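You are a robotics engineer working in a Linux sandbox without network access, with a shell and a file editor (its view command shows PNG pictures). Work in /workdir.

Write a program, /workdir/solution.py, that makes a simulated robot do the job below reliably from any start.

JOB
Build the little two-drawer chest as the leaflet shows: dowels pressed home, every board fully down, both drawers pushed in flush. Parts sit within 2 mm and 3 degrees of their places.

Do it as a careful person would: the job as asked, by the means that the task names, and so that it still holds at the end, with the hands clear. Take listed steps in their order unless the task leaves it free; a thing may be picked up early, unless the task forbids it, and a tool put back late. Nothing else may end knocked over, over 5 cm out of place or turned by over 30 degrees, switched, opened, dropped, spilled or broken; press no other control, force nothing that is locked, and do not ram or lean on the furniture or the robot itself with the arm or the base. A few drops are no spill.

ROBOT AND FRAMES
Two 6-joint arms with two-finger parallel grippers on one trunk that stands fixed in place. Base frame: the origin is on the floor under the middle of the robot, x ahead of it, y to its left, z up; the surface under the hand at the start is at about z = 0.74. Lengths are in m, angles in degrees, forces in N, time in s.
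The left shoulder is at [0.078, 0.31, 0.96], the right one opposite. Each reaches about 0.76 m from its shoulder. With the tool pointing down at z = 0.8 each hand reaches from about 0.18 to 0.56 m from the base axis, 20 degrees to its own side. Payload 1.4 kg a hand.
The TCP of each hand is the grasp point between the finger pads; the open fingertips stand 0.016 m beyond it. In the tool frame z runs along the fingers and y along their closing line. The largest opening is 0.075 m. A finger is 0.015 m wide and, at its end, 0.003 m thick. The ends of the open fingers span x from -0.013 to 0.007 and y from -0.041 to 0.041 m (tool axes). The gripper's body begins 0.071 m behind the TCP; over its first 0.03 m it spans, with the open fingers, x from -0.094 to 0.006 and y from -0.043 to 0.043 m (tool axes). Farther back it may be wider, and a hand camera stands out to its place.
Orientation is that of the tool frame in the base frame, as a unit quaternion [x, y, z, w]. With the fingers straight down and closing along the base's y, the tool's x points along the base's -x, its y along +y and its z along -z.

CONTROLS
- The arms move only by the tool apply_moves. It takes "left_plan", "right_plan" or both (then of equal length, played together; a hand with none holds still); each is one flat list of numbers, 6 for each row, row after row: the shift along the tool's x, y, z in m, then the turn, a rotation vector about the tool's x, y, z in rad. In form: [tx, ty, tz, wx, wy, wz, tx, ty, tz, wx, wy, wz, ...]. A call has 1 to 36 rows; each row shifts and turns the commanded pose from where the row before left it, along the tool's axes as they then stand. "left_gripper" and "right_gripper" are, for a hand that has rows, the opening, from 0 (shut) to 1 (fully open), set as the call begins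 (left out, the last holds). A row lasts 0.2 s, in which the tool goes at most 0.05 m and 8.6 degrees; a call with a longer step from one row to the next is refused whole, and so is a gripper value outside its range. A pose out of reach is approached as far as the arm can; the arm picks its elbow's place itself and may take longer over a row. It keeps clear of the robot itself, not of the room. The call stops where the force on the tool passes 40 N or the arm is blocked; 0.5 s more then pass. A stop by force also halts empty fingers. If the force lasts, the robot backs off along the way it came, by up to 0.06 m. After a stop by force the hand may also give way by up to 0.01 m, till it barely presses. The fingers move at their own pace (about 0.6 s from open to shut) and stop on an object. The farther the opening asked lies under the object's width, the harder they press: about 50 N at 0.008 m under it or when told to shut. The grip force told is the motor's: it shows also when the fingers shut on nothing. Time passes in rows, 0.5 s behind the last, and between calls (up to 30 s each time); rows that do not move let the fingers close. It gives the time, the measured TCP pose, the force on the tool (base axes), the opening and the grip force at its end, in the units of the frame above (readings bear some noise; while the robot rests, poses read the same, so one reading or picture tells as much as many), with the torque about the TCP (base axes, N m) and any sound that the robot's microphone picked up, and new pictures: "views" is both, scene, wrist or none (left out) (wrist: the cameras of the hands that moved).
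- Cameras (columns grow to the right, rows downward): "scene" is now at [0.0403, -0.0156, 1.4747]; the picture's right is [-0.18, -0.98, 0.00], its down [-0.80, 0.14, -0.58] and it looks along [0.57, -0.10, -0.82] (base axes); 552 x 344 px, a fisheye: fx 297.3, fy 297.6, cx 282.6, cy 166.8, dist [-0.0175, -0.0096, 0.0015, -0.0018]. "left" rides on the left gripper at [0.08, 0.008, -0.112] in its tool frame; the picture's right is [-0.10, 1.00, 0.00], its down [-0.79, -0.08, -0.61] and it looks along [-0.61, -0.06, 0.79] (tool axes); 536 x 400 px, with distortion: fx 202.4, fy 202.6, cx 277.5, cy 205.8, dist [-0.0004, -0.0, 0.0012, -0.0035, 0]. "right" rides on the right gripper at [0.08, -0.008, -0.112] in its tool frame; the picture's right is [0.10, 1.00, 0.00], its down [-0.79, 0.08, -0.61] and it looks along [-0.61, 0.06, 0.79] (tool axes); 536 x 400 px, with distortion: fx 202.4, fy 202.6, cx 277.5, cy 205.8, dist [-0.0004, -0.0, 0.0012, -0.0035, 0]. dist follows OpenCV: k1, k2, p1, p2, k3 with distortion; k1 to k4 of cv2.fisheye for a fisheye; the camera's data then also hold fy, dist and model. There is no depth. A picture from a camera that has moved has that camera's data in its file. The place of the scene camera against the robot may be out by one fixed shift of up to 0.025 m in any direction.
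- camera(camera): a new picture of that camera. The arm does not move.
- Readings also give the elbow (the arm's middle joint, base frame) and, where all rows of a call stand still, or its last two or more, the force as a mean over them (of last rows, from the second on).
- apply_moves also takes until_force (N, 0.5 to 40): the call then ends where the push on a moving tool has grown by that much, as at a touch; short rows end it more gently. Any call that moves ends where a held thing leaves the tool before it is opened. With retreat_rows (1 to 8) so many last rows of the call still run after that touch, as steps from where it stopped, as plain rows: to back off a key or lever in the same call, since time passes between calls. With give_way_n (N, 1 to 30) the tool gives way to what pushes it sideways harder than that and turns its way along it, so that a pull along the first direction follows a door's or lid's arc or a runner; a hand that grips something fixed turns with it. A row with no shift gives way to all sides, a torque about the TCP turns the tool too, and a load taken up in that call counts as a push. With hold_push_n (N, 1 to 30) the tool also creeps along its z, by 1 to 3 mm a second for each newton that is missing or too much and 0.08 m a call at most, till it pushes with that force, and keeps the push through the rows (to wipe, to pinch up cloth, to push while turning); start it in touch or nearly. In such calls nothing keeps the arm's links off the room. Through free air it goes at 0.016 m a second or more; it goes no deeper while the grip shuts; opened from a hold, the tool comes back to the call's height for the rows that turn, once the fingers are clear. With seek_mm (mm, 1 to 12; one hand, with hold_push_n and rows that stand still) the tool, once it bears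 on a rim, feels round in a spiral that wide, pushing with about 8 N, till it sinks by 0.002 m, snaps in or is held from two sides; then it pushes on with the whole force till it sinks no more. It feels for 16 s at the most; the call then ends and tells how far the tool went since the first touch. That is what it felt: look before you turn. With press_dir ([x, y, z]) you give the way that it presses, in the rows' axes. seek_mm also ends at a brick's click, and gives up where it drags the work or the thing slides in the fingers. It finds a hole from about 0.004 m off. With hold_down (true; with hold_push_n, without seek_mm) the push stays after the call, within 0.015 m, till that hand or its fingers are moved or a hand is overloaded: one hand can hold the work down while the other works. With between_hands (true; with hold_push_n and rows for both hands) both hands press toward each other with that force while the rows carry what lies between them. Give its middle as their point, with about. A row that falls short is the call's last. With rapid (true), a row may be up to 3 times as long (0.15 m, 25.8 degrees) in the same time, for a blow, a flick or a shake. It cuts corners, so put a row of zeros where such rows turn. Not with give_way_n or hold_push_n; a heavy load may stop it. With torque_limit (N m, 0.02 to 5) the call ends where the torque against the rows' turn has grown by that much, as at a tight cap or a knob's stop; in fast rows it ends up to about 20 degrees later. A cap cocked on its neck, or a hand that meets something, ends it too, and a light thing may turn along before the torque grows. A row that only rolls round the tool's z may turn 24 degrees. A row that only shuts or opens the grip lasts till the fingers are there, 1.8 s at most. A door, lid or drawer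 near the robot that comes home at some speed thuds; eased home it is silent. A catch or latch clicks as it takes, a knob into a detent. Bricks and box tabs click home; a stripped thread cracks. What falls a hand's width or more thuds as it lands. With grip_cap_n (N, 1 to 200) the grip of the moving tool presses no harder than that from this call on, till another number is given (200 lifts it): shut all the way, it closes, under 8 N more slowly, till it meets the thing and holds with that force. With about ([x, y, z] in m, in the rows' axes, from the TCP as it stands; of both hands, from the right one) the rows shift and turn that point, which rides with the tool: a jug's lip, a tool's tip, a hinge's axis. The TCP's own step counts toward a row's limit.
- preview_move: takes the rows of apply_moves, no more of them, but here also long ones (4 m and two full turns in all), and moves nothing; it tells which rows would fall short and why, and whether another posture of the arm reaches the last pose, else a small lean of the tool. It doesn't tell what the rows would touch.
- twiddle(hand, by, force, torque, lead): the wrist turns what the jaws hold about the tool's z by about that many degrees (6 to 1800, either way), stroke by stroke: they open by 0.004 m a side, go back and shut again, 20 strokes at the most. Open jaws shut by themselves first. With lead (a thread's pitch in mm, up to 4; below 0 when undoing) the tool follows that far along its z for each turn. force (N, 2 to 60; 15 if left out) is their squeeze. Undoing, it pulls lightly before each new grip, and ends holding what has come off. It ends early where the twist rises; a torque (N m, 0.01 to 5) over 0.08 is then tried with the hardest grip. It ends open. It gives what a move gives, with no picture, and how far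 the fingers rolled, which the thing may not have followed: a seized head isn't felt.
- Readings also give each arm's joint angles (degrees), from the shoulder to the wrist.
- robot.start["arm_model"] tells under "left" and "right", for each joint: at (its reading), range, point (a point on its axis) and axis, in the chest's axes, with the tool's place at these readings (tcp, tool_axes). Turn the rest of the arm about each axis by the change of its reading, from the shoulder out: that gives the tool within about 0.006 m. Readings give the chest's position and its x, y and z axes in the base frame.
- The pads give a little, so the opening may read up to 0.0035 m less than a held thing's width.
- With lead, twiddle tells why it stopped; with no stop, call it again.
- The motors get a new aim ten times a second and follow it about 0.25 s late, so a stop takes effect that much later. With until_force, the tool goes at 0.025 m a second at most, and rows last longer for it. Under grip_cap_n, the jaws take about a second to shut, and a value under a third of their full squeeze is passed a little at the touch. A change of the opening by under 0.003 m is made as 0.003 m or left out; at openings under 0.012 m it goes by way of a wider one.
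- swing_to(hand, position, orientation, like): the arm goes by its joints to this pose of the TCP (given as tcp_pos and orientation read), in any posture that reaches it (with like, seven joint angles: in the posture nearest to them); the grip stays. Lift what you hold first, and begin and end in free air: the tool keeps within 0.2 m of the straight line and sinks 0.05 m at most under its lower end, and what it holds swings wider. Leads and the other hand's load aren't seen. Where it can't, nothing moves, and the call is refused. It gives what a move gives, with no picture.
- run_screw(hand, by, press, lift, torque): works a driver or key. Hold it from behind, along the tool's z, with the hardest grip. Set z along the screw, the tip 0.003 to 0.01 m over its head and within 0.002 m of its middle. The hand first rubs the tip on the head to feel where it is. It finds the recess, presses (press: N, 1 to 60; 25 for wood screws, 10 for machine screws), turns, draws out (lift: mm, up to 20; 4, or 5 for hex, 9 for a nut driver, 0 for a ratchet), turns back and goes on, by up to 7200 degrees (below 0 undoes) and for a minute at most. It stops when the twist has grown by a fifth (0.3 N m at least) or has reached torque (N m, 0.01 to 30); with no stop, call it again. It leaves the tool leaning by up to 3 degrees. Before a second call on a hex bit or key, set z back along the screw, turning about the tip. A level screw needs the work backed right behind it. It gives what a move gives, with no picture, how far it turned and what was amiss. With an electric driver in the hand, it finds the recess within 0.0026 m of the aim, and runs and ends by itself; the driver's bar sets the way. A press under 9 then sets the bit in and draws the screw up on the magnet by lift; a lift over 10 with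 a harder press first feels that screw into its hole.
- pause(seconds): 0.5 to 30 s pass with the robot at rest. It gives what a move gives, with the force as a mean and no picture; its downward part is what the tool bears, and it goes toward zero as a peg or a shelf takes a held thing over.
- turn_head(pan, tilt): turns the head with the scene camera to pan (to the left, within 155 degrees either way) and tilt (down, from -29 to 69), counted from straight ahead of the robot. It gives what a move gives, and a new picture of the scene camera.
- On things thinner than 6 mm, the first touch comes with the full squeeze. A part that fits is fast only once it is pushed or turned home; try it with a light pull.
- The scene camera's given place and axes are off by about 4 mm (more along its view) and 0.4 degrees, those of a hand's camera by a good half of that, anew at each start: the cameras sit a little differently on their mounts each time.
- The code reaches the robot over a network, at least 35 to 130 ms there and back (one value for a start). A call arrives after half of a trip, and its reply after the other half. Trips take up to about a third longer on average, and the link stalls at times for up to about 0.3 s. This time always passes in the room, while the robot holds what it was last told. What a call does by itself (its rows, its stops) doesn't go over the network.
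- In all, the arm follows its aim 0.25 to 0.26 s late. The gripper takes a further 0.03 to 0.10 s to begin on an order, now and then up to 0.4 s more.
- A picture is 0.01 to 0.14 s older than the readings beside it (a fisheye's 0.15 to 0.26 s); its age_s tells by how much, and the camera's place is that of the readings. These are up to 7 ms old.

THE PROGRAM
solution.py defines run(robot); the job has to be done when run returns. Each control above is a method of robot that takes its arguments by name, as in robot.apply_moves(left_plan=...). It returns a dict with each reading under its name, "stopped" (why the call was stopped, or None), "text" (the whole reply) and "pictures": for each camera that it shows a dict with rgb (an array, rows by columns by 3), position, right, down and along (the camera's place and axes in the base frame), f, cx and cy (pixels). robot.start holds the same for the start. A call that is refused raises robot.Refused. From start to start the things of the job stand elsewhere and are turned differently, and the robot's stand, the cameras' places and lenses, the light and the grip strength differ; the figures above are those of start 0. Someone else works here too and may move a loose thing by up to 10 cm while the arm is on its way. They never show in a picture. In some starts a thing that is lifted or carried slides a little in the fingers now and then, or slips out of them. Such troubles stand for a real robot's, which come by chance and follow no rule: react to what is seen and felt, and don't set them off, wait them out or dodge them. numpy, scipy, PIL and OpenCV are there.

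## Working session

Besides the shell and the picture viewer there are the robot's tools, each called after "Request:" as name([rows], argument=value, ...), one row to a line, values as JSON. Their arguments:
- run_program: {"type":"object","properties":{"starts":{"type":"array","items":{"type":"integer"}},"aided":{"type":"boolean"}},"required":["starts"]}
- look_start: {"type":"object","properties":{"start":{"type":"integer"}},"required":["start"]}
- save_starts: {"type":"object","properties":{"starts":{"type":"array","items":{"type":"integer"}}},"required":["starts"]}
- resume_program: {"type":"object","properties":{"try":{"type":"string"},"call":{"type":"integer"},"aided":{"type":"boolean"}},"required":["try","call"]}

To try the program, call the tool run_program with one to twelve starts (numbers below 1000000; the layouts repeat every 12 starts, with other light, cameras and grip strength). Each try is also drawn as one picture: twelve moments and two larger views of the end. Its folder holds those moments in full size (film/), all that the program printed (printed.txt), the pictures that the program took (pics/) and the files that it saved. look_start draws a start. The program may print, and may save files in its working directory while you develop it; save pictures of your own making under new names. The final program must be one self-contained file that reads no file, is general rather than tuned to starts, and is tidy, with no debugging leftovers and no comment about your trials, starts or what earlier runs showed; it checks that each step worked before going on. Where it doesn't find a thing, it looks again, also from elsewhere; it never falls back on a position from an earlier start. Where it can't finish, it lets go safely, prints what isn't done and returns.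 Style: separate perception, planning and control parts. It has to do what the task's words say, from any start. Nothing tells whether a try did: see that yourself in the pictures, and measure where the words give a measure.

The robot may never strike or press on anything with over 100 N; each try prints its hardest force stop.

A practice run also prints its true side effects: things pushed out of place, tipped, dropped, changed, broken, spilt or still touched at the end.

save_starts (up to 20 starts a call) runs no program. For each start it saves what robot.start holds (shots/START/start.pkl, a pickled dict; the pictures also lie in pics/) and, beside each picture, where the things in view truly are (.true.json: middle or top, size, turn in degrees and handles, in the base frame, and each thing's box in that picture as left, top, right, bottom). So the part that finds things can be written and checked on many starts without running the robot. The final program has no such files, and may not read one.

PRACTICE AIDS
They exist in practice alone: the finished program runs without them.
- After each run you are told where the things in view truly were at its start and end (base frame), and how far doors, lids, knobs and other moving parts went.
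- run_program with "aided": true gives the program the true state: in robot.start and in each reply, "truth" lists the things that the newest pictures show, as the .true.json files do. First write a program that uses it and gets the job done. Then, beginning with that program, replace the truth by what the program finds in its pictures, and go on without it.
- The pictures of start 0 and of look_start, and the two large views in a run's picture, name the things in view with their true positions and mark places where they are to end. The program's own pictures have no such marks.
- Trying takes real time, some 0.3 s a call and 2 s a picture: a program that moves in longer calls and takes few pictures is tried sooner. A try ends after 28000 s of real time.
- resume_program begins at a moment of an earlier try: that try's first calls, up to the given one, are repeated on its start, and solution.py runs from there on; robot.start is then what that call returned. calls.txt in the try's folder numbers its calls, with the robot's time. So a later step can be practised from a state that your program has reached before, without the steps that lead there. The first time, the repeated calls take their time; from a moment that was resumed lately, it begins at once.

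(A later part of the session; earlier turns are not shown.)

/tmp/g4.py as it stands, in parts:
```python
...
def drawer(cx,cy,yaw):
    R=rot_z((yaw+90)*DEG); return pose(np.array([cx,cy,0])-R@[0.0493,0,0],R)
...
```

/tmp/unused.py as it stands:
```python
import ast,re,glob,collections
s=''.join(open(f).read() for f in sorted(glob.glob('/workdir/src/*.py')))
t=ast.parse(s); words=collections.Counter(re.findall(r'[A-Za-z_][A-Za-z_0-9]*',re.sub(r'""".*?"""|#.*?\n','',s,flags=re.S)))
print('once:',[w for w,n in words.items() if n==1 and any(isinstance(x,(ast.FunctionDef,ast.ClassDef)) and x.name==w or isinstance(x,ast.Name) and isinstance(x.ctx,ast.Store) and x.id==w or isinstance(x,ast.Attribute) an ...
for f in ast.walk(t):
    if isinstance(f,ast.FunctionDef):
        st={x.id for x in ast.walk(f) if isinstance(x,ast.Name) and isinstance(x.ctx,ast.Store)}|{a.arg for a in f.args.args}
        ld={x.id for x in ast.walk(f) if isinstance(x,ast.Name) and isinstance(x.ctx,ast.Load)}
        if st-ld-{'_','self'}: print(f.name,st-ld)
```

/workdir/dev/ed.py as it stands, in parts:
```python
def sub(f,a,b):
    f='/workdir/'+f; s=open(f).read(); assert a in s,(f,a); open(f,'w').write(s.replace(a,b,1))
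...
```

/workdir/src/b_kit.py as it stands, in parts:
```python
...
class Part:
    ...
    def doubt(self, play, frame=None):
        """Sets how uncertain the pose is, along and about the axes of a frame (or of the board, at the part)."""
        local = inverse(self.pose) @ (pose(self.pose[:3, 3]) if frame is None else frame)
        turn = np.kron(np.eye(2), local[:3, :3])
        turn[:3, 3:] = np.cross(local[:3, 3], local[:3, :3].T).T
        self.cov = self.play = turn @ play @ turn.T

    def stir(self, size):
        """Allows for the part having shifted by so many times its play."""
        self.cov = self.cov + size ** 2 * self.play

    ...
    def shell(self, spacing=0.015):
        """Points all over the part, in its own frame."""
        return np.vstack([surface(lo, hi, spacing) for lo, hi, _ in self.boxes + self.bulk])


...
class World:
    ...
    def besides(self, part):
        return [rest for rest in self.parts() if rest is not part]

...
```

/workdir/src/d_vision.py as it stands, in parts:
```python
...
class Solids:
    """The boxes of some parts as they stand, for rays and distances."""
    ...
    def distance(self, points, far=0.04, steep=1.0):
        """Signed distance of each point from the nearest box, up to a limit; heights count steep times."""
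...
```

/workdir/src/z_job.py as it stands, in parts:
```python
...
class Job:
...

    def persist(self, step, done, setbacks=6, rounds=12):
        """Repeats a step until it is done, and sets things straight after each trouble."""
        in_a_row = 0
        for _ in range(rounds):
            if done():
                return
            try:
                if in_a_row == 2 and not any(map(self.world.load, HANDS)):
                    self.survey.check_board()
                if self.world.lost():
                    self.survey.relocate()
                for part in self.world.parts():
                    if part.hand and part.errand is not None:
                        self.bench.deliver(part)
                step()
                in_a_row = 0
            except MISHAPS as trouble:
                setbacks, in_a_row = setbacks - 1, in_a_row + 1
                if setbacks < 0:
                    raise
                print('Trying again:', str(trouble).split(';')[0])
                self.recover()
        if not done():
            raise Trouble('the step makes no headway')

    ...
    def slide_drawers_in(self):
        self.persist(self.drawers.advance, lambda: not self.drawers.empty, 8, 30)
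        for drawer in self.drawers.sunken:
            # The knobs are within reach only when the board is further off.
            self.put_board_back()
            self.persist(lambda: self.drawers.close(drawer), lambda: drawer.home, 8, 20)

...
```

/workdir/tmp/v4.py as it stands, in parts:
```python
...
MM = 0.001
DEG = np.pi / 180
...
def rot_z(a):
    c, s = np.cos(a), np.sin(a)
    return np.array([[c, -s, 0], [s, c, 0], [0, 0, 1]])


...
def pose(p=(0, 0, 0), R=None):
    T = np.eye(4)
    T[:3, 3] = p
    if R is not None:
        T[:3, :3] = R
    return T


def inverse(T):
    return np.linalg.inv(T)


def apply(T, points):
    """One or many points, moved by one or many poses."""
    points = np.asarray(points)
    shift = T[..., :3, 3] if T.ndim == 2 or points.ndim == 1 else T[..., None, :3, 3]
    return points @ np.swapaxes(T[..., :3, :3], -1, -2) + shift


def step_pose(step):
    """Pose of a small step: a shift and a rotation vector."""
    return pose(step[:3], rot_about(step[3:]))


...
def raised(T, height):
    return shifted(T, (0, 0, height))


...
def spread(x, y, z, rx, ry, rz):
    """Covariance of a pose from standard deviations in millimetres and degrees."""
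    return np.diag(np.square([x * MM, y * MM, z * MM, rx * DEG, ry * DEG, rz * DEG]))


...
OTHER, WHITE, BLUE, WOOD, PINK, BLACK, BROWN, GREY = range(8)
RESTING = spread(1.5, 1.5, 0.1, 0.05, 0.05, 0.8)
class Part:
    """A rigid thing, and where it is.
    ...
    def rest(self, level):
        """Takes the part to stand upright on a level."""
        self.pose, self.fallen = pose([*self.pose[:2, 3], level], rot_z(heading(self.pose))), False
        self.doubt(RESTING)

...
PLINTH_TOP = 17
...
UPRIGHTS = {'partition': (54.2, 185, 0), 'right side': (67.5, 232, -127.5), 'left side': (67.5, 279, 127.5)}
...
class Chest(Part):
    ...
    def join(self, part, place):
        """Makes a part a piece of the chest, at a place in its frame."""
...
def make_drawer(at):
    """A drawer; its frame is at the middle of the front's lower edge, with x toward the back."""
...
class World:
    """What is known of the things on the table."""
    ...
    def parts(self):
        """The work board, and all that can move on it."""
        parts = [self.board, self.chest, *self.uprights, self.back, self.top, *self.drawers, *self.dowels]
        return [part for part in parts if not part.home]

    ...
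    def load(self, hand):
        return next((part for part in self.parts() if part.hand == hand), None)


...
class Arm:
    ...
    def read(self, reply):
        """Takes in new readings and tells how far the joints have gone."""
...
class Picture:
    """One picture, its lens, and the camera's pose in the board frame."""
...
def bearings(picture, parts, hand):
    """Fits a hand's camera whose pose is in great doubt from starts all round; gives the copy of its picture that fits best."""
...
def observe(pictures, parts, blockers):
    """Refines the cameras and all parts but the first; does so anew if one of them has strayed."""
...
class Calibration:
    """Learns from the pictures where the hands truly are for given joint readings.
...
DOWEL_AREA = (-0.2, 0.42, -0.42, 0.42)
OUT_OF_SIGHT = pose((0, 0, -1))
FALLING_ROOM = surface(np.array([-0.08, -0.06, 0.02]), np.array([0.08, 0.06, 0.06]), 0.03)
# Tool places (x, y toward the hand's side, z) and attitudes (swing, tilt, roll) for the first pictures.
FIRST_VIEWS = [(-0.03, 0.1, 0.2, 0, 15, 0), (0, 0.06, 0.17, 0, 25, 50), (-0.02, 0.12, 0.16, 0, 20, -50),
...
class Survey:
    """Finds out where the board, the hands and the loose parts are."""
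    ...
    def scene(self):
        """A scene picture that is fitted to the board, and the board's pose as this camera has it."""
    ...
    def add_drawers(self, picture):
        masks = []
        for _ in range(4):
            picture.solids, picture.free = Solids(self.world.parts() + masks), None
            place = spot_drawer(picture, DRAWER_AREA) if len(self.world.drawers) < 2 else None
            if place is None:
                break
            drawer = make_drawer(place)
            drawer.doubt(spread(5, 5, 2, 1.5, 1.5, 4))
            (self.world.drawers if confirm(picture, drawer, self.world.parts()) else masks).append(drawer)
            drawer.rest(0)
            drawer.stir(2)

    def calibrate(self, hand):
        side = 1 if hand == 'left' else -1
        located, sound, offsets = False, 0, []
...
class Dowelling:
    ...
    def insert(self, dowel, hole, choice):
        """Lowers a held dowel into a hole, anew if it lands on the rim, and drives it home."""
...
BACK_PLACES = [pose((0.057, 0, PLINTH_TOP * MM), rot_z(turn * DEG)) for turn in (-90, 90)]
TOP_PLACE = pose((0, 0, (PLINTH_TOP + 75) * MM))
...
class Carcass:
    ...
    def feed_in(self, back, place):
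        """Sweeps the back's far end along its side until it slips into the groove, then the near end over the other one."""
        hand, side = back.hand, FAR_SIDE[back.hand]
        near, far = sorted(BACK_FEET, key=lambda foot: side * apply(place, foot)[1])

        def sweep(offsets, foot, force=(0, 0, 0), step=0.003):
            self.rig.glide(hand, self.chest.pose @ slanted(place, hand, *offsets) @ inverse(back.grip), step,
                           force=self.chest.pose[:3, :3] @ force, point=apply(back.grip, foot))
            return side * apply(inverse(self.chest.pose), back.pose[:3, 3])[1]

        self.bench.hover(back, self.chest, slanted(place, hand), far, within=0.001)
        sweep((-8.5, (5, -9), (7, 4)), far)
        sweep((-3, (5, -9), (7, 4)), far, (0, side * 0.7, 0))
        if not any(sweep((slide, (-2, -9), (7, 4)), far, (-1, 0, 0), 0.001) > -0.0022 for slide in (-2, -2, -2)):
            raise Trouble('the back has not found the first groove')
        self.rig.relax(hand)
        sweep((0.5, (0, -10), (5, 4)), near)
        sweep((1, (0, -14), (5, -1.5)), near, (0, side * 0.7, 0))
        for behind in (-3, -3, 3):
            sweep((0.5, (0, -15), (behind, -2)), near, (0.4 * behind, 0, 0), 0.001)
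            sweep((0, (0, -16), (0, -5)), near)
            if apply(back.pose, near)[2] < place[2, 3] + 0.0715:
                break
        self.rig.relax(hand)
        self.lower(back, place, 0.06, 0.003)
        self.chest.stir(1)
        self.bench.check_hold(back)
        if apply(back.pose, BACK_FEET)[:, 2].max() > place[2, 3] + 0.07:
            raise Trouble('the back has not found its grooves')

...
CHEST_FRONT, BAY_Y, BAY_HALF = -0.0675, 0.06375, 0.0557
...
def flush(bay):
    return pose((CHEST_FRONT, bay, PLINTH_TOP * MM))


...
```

```bash
cd /workdir && cat > /tmp/e1.py <<'E'
exec(open('/workdir/dev/ed.py').read()); Z='src/z_job.py'
sub(M,"""        sweep((1, (0, -14), (5, -1.5)), near, (0, side * 0.7, 0))
        for behind in (-3, -3, 3):
            sweep((0.5, (0, -15), (behind, -2)), near, (0.4 * behind, 0, 0), 0.001)
            sweep((0, (0, -16), (0, -5)), near)
""","""        # The near end clears the bottom of its groove only while the far end bears on the bottom of the other one.
        sweep((1.5, (0, -14), (5, -1.5)), near, (0, side * 0.7, 0))
        for behind in (-3, -3, 3):
            sweep((2, (0, -15), (behind, -2)), near, (0.4 * behind, 0, 0), 0.001)
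            sweep((2, (0, -16), (0, -5)), near)
""")
sub(J,"""            drawer.stir(2)
""","""            drawer.stir(2)
            if Solids(self.world.besides(drawer)).distance(apply(raised(drawer.pose, 0.004), drawer.shell())).min() < 0.001:
                drawer.doubt(PROPPED, drawer.pose @ pose((0.06, 0, 0.03)))
""")
sub(J,"""OUT_OF_SIGHT = pose((0, 0, -1))
""","""OUT_OF_SIGHT = pose((0, 0, -1))
PROPPED = spread(4, 4, 5, 3.5, 3.5, 2)
""")
sub(Z,"setbacks=6, rounds=12","setbacks=8, rounds=16")
sub(Z,"lambda: not self.drawers.empty, 8, 30)","lambda: not self.drawers.empty, 12, 36)")
E
python3 /tmp/e1.py; grep -n "def take_bearings" -A22 src/i_control.py; grep -n "    def pictures" -A16 src/i_control.py; grep -n "class Picture" -A18 src/d_vision.py; grep -n "^def observe" -A26 src/d_vision.py; grep -n "class World" -A22 src/b_kit.py
```

```text
222:    def take_bearings(self, hand, share):
223-        """Finds out roughly where a hand is, and tells if so great a share of the outlines has borne that out."""
224-        picture = bearings(self.pictures(hand)[0], self.world.parts(), self.plan.hand(hand))
225-        picture.cov = picture.cov + spread(2, 2, 2, 0.4, 0.4, 0.4)
226-        sure = picture.outline.share_found() > share
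227-        if sure:
228-            self.cal.learn(hand, self.arms[hand].q, self.arms[hand].sense, picture)
229-        return sure
230-
231-    def look(self, *hands):
232-        """Takes pictures, also with an onlooker's camera, and refines all by them; tells the pictures and the parts seen."""
233-        pictures = self.pictures(*hands, *[self.onlooker] * (self.onlooker not in (None, *hands)))
234-        blockers = [self.world.room] + [self.plan.hand(hand) for hand in HANDS]
235-        tools = {hand: self.tool(hand) for hand in HANDS}
236-        parts = self.world.parts()
237-        seen = observe(pictures, parts, blockers)
238-        for picture in pictures:
239-            picture.blockers, picture.solids = blockers, Solids(parts + blockers[1:])
240-            tools[picture.hand] = picture.pose @ self.cal.fingers[picture.hand]
241-            if picture.sound:
242-                self.cal.learn(picture.hand, self.arms[picture.hand].q, self.arms[picture.hand].sense, picture)
243-        for part in seen:
244-            if part.hand:
214:    def pictures(self, *hands):
215-        """New pictures of some hands' cameras, at the poses that the readings lead to expect."""
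216-        reply = self.hold_still(*hands, views='wrist')
217-        pictures = [Picture(reply['pictures'][hand], hand) for hand in hands]
218-        for picture, arm in zip(pictures, map(self.arms.get, hands)):
219-            picture.pose, picture.cov, _ = self.cal.expect(arm.hand, arm.q, arm.sense)
220-        return pictures
221-
222-    def take_bearings(self, hand, share):
223-        """Finds out roughly where a hand is, and tells if so great a share of the outlines has borne that out."""
224-        picture = bearings(self.pictures(hand)[0], self.world.parts(), self.plan.hand(hand))
225-        picture.cov = picture.cov + spread(2, 2, 2, 0.4, 0.4, 0.4)
226-        sure = picture.outline.share_found() > share
227-        if sure:
228-            self.cal.learn(hand, self.arms[hand].q, self.arms[hand].sense, picture)
229-        return sure
230-
13:class Picture:
14-    """One picture, its lens, and the camera's pose in the board frame."""
15-
16-    def __init__(self, data, hand=None):
17-        self.hand = hand
18-        self.rgb = data['rgb'].astype(np.float32)
19-        self.size = np.array(self.rgb.shape[1::-1])
20-        self.focal = np.array([data['f'], data.get('fy', data['f'])])
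21-        self.centre = np.array([data['cx'], data['cy']])
22-        self.dist = np.r_[data.get('dist', ()), np.zeros(5)][:5]
23-        self.fisheye = data.get('model') == 'fisheye'
24-        u, _, v = np.linalg.svd(np.array([data['right'], data['down'], data['along']]).T)
25-        self.given = pose(data['position'], u @ v)
26-        self.pose = self.given
27-        self.cov = self.solids = self.free = self.outline = self.counts = None
28-        self.blockers, self.sound = [], False
29-
30-    def bend(self, xy):
31-        r2 = np.sum(xy * xy, axis=-1, keepdims=True)
403:def observe(pictures, parts, blockers):
404-    """Refines the cameras and all parts but the first; does so anew if one of them has strayed."""
405-    before = [(thing, thing.pose, thing.cov) for thing in pictures + parts + blockers]
406-    seen = refine(pictures, parts, parts[1:], blockers)
407-    places = {part: seek(pictures, part, [rest for rest in parts if rest is not part] + blockers) for part in parts[1:]}
408-    strays = {part: place for part, place in places.items() if place is not None}
409-    if strays:
410-        for thing, place, cov in before:
411-            thing.pose, thing.cov = strays.get(thing, place), cov
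412-        for part in strays:
413-            part.stir(1)
414-        seen = refine(pictures, parts, parts[1:], blockers)
415-    for part, (looked, found) in pictures[0].counts.items():
416-        missing = looked >= 25 and found < 0.3 * looked and all(picture.sound for picture in pictures)
417-        part.lost = bool(part.boxes) and part not in seen and (part.lost or missing)
418-    return seen
419-
420-
421-def foresee(picture, part, base, blockers):
422-    """How uncertain the corners of a part would be against a base, going by one picture that is yet to be taken."""
423-    outline = Outline(picture, [part, base], Solids([part, base, *blockers], bulk=False))
424-    noise = np.hypot(outline.noise, 0.3 * MM * np.linalg.norm(outline.slope, axis=1))
425-    J = outline.jacobian(part.pose) / (noise * np.where(outline.sides[:, 0] == outline.sides[:, 1], 2, 1))[:, None]
426-    prior = np.linalg.inv(part.play + spread(1.5, 1.5, 1.5, 0.5, 0.5, 0.5) * (1 if part.hand else 0.2))
427-    cov = sum(np.linalg.inv(J[outline.owner == i].T @ J[outline.owner == i] + prior) for i in (0, 1))
428-    levers = np.array([np.c_[np.eye(3), np.cross(np.eye(3), corner).T] for corner in part.shell(1.0)])
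429-    return np.sqrt(np.einsum('nij,jk,nik->n', levers, cov, levers).mean())
157:class World:
158-    """What is known of the things on the table."""
159-
160-    def __init__(self):
161-        self.room, self.board, self.chest = make_room(), make_board(), Chest()
162-        self.uprights = [make_upright(name) for name in UPRIGHTS]
163-        self.back, self.top = make_back(), make_top()
164-        self.drawers, self.dowels = [], []
165-
166-    def parts(self):
167-        """The work board, and all that can move on it."""
168-        parts = [self.board, self.chest, *self.uprights, self.back, self.top, *self.drawers, *self.dowels]
169-        return [part for part in parts if not part.home]
170-
171-    def besides(self, part):
172-        return [rest for rest in self.parts() if rest is not part]
173-
174-    def spare_hands(self):
175-        """The hands that hold nothing bigger than a dowel."""
176-        return [hand for hand in HANDS if self.load(hand) in (None, *self.dowels)]
177-
178-    def loose_dowels(self):
179-        return [dowel for dowel in self.dowels if not dowel.hand]
```

```bash
cd /workdir && cat src/*.py > /tmp/sol5.py && cat > /tmp/t5.py <<'E'
import sys,json,cv2; sys.path.insert(0,'/tmp')
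from sol5 import *
import sol5
def data(n):
    d=json.load(open(f'/workdir/runs/059_start1038/pics/{n}.json')); d['rgb']=cv2.imread(f'/workdir/runs/059_start1038/pics/{n}.png')[...,::-1]; return d
class R:
    def call(s,*a,**k): return {'pictures':{'scene':data(s.n)}}
for sc,hp in (('1043_scene','1045_right'),('1049_scene','1052_right'),('1056_scene','1058_right')):
  for wide in (0,1):
    w=World()
    for u in w.uprights: w.chest.join(u,pose(np.array([0,UPRIGHTS[u.name][2],PLINTH_TOP])*MM))
    w.chest.join(w.back,BACK_PLACES[0]); w.chest.join(w.top,TOP_PLACE)
    d=make_drawer(np.eye(4)); w.chest.join(d,flush(-BAY_Y)); w.drawers.append(d)
    r=R(); r.world=w; r.cal=r.plan=None; r.n=sc
    s=Survey(r); pic,board=s.scene()
    sol5.PROPPED=spread(4,4,5,3.5,3.5,2) if wide else 5*RESTING
    s.add_drawers(pic); dr=w.drawers[1]
    p=Picture(data(hp),'right'); p.pose=inverse(board)@p.given; p.cov=spread(12,12,12,4,4,4)
    cal=Calibration.__new__(Calibration)
    mask=Part('m',[(-60,60,20,200,60,130,BLACK)],at=p.pose,edges=False)
    p=bearings(p,[x for x in w.parts() if x is not dr],mask); mask.pose=p.pose; p.cov=spread(2,2,2,.5,.5,.5)
    T=dr.pose; dr.stir(0.7)
    seen=observe([p],w.parts(),[w.room,mask])
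    print(hp,'wide',wide,'sound',p.sound,'seen',dr in seen,p.counts.get(dr),p.counts.get(w.board),(T[:3,3]/MM).round(),(dr.pose[:3,3]/MM).round(1),(dr.pose[:2,2]/DEG).round(1),np.sqrt(np.diag(dr.play))[2].round(4))
E
python3 /tmp/t5.py 2>&1 | tail -20
```

```text
1045_right wide 0 sound True seen True (95, 78) (30, 20) [ -36. -164.    0.] [ -33.1 -157.8   14.8] [ 0.4 -7.5] 0.0003
1045_right wide 1 sound True seen True (100, 82) (30, 21) [ -36. -164.    0.] [ -34.  -157.2   16.7] [ 0.6 -8.2] 0.0062
1052_right wide 0 sound True seen True (100, 67) (32, 25) [ -35. -166.    0.] [ -27.5 -159.1    9.6] [-0.8 -4.9] 0.0003
1052_right wide 1 sound True seen True (94, 76) (29, 24) [ -35. -166.    0.] [ -30.2 -155.7   17.2] [-0.2 -7.8] 0.0062
1058_right wide 0 sound True seen True (103, 76) (28, 24) [ -34. -169.    0.] [ -30.1 -155.6   16.2] [ 0.  -6.9] 0.0003
1058_right wide 1 sound True seen True (95, 81) (28, 24) [ -34. -169.    0.] [ -30.1 -155.6   17.2] [-0.2 -7.8] 0.0062
```

```bash
cd /workdir && grep -n "^def seek" -A26 src/d_vision.py | cut -c1-170; cat >> /tmp/t5.py <<'E'
    good=p.pose; rng=np.random.default_rng(1); res=[]
    for k in range(8):
        dr.pose=T@pose(np.r_[rng.normal(size=2)*0.002,0],rot_z(rng.normal()*DEG)); dr.lost=False
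        dr.doubt(sol5.PROPPED,dr.pose@pose((0.06,0,0.03))) if wide else (dr.rest(0),dr.stir(2))
        dr.stir(0.7); p=Picture(data(hp),'right'); p.pose=good@step_pose(rng.normal(size=6)*[.001,.001,.001,.004,.004,.004]); p.cov=spread(1.5,1.5,1.5,.3,.3,.3)
        seen=observe([p],w.parts(),[w.room,mask]); res.append(f'{int(dr in seen)}/{dr.pose[2,3]/MM:.0f}')
    print('   ',res)
E
python3 /tmp/t5.py 2>&1 | cut -c1-110 | tail -20
```

```text
378:def seek(pictures, part, others):
379-    """A clearly better pose, somewhat further afield, for a part whose outline was hardly found; or None."""
380-    looked, found = pictures[0].counts[part]
381-    if part.boxes and looked >= 14 and found < 0.68 * looked:
382-        for size in (3,) if part.base else (3, 9):
383-            twin = part.at(part.pose)
384-            twin.stir(size)
385-            wanted, got = fit(list(map(copy.copy, pictures)), [twin], [twin], list(map(copy.copy, others)))[twin]
386-            slid = np.linalg.norm((twin.pose - part.pose) @ inverse(part.grip)[:, 3]) if part.hand else 0
387-            if got > max(0.58 * wanted, 1.15 * found + 4) and slid < 0.03:
388-                return twin.pose
389-    return None
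390-
391-
392-def likeliest(picture, part, others, starts, play):
393-    """Fits copies of a part from several places, and gives the one that the edges bear out best."""
394-    def support(twin):
395-        trial = copy.copy(picture)
396-        twin.doubt(play)
397-        looked, _ = fit([trial], [twin], [twin], list(map(copy.copy, others + picture.blockers)))[twin]
398-        return trial.outline.trust.sum() / max(looked, 20)
399-
400-    return max(map(part.at, starts), key=support)
401-
402-
403-def observe(pictures, parts, blockers):
404-    """Refines the cameras and all parts but the first; does so anew if one of them has strayed."""
1045_right wide 0 sound True seen True (95, 78) (30, 20) [ -36. -164.    0.] [ -33.1 -157.8   14.8] [ 0.4 -7.5
    ['0/0', '0/0', '0/0', '0/0', '0/0', '0/0', '0/0', '0/0']
1045_right wide 1 sound True seen True (100, 82) (30, 21) [ -36. -164.    0.] [ -34.  -157.2   16.7] [ 0.6 -8.
    ['1/17', '1/17', '1/18', '1/18', '1/18', '1/18', '1/18', '1/18']
1052_right wide 0 sound True seen True (100, 67) (32, 25) [ -35. -166.    0.] [ -27.5 -159.1    9.6] [-0.8 -4.
    ['0/0', '0/0', '0/0', '0/0', '0/0', '0/0', '0/0', '0/0']
1052_right wide 1 sound True seen True (94, 76) (29, 24) [ -35. -166.    0.] [ -30.2 -155.7   17.2] [-0.2 -7.8
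    ['1/17', '1/17', '1/17', '1/18', '1/23', '1/17', '1/18', '1/17']
1058_right wide 0 sound True seen True (103, 76) (28, 24) [ -34. -169.    0.] [ -30.1 -155.6   16.2] [ 0.  -6.
    ['0/0', '0/0', '0/0', '0/0', '0/0', '0/0', '0/0', '1/1']
1058_right wide 1 sound True seen True (95, 81) (28, 24) [ -34. -169.    0.] [ -30.1 -155.6   17.2] [-0.2 -7.8
    ['1/17', '1/16', '1/17', '1/17', '1/17', '1/18', '1/17', '1/17']
```

```bash
cd /workdir && cat src/*.py > solution.py && cp solution.py tmp/v5.py && python3 -m py_compile solution.py && awk 'length>130' solution.py | wc -l && python3 /tmp/unused.py; diff tmp/v4.py tmp/v5.py
```

```text
0
once: ['__add__', '__bool__']
2264a2265
> PROPPED = spread(4, 4, 5, 3.5, 3.5, 2)
2380a2382,2383
>             if Solids(self.world.besides(drawer)).distance(apply(raised(drawer.pose, 0.004), drawer.shell())).min() < 0.001:
>                 drawer.doubt(PROPPED, drawer.pose @ pose((0.06, 0, 0.03)))
3198c3201,3202
<         sweep((1, (0, -14), (5, -1.5)), near, (0, side * 0.7, 0))
---
>         # The near end clears the bottom of its groove only while the far end bears on the bottom of the other one.
>         sweep((1.5, (0, -14), (5, -1.5)), near, (0, side * 0.7, 0))
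3200,3201c3204,3205
<             sweep((0.5, (0, -15), (behind, -2)), near, (0.4 * behind, 0, 0), 0.001)
<             sweep((0, (0, -16), (0, -5)), near)
---
>             sweep((2, (0, -15), (behind, -2)), near, (0.4 * behind, 0, 0), 0.001)
>             sweep((2, (0, -16), (0, -5)), near)
3455c3459
<     def persist(self, step, done, setbacks=6, rounds=12):
---
>     def persist(self, step, done, setbacks=8, rounds=16):
3550c3554
<         self.persist(self.drawers.advance, lambda: not self.drawers.empty, 8, 30)
---
>         self.persist(self.drawers.advance, lambda: not self.drawers.empty, 12, 36)
```

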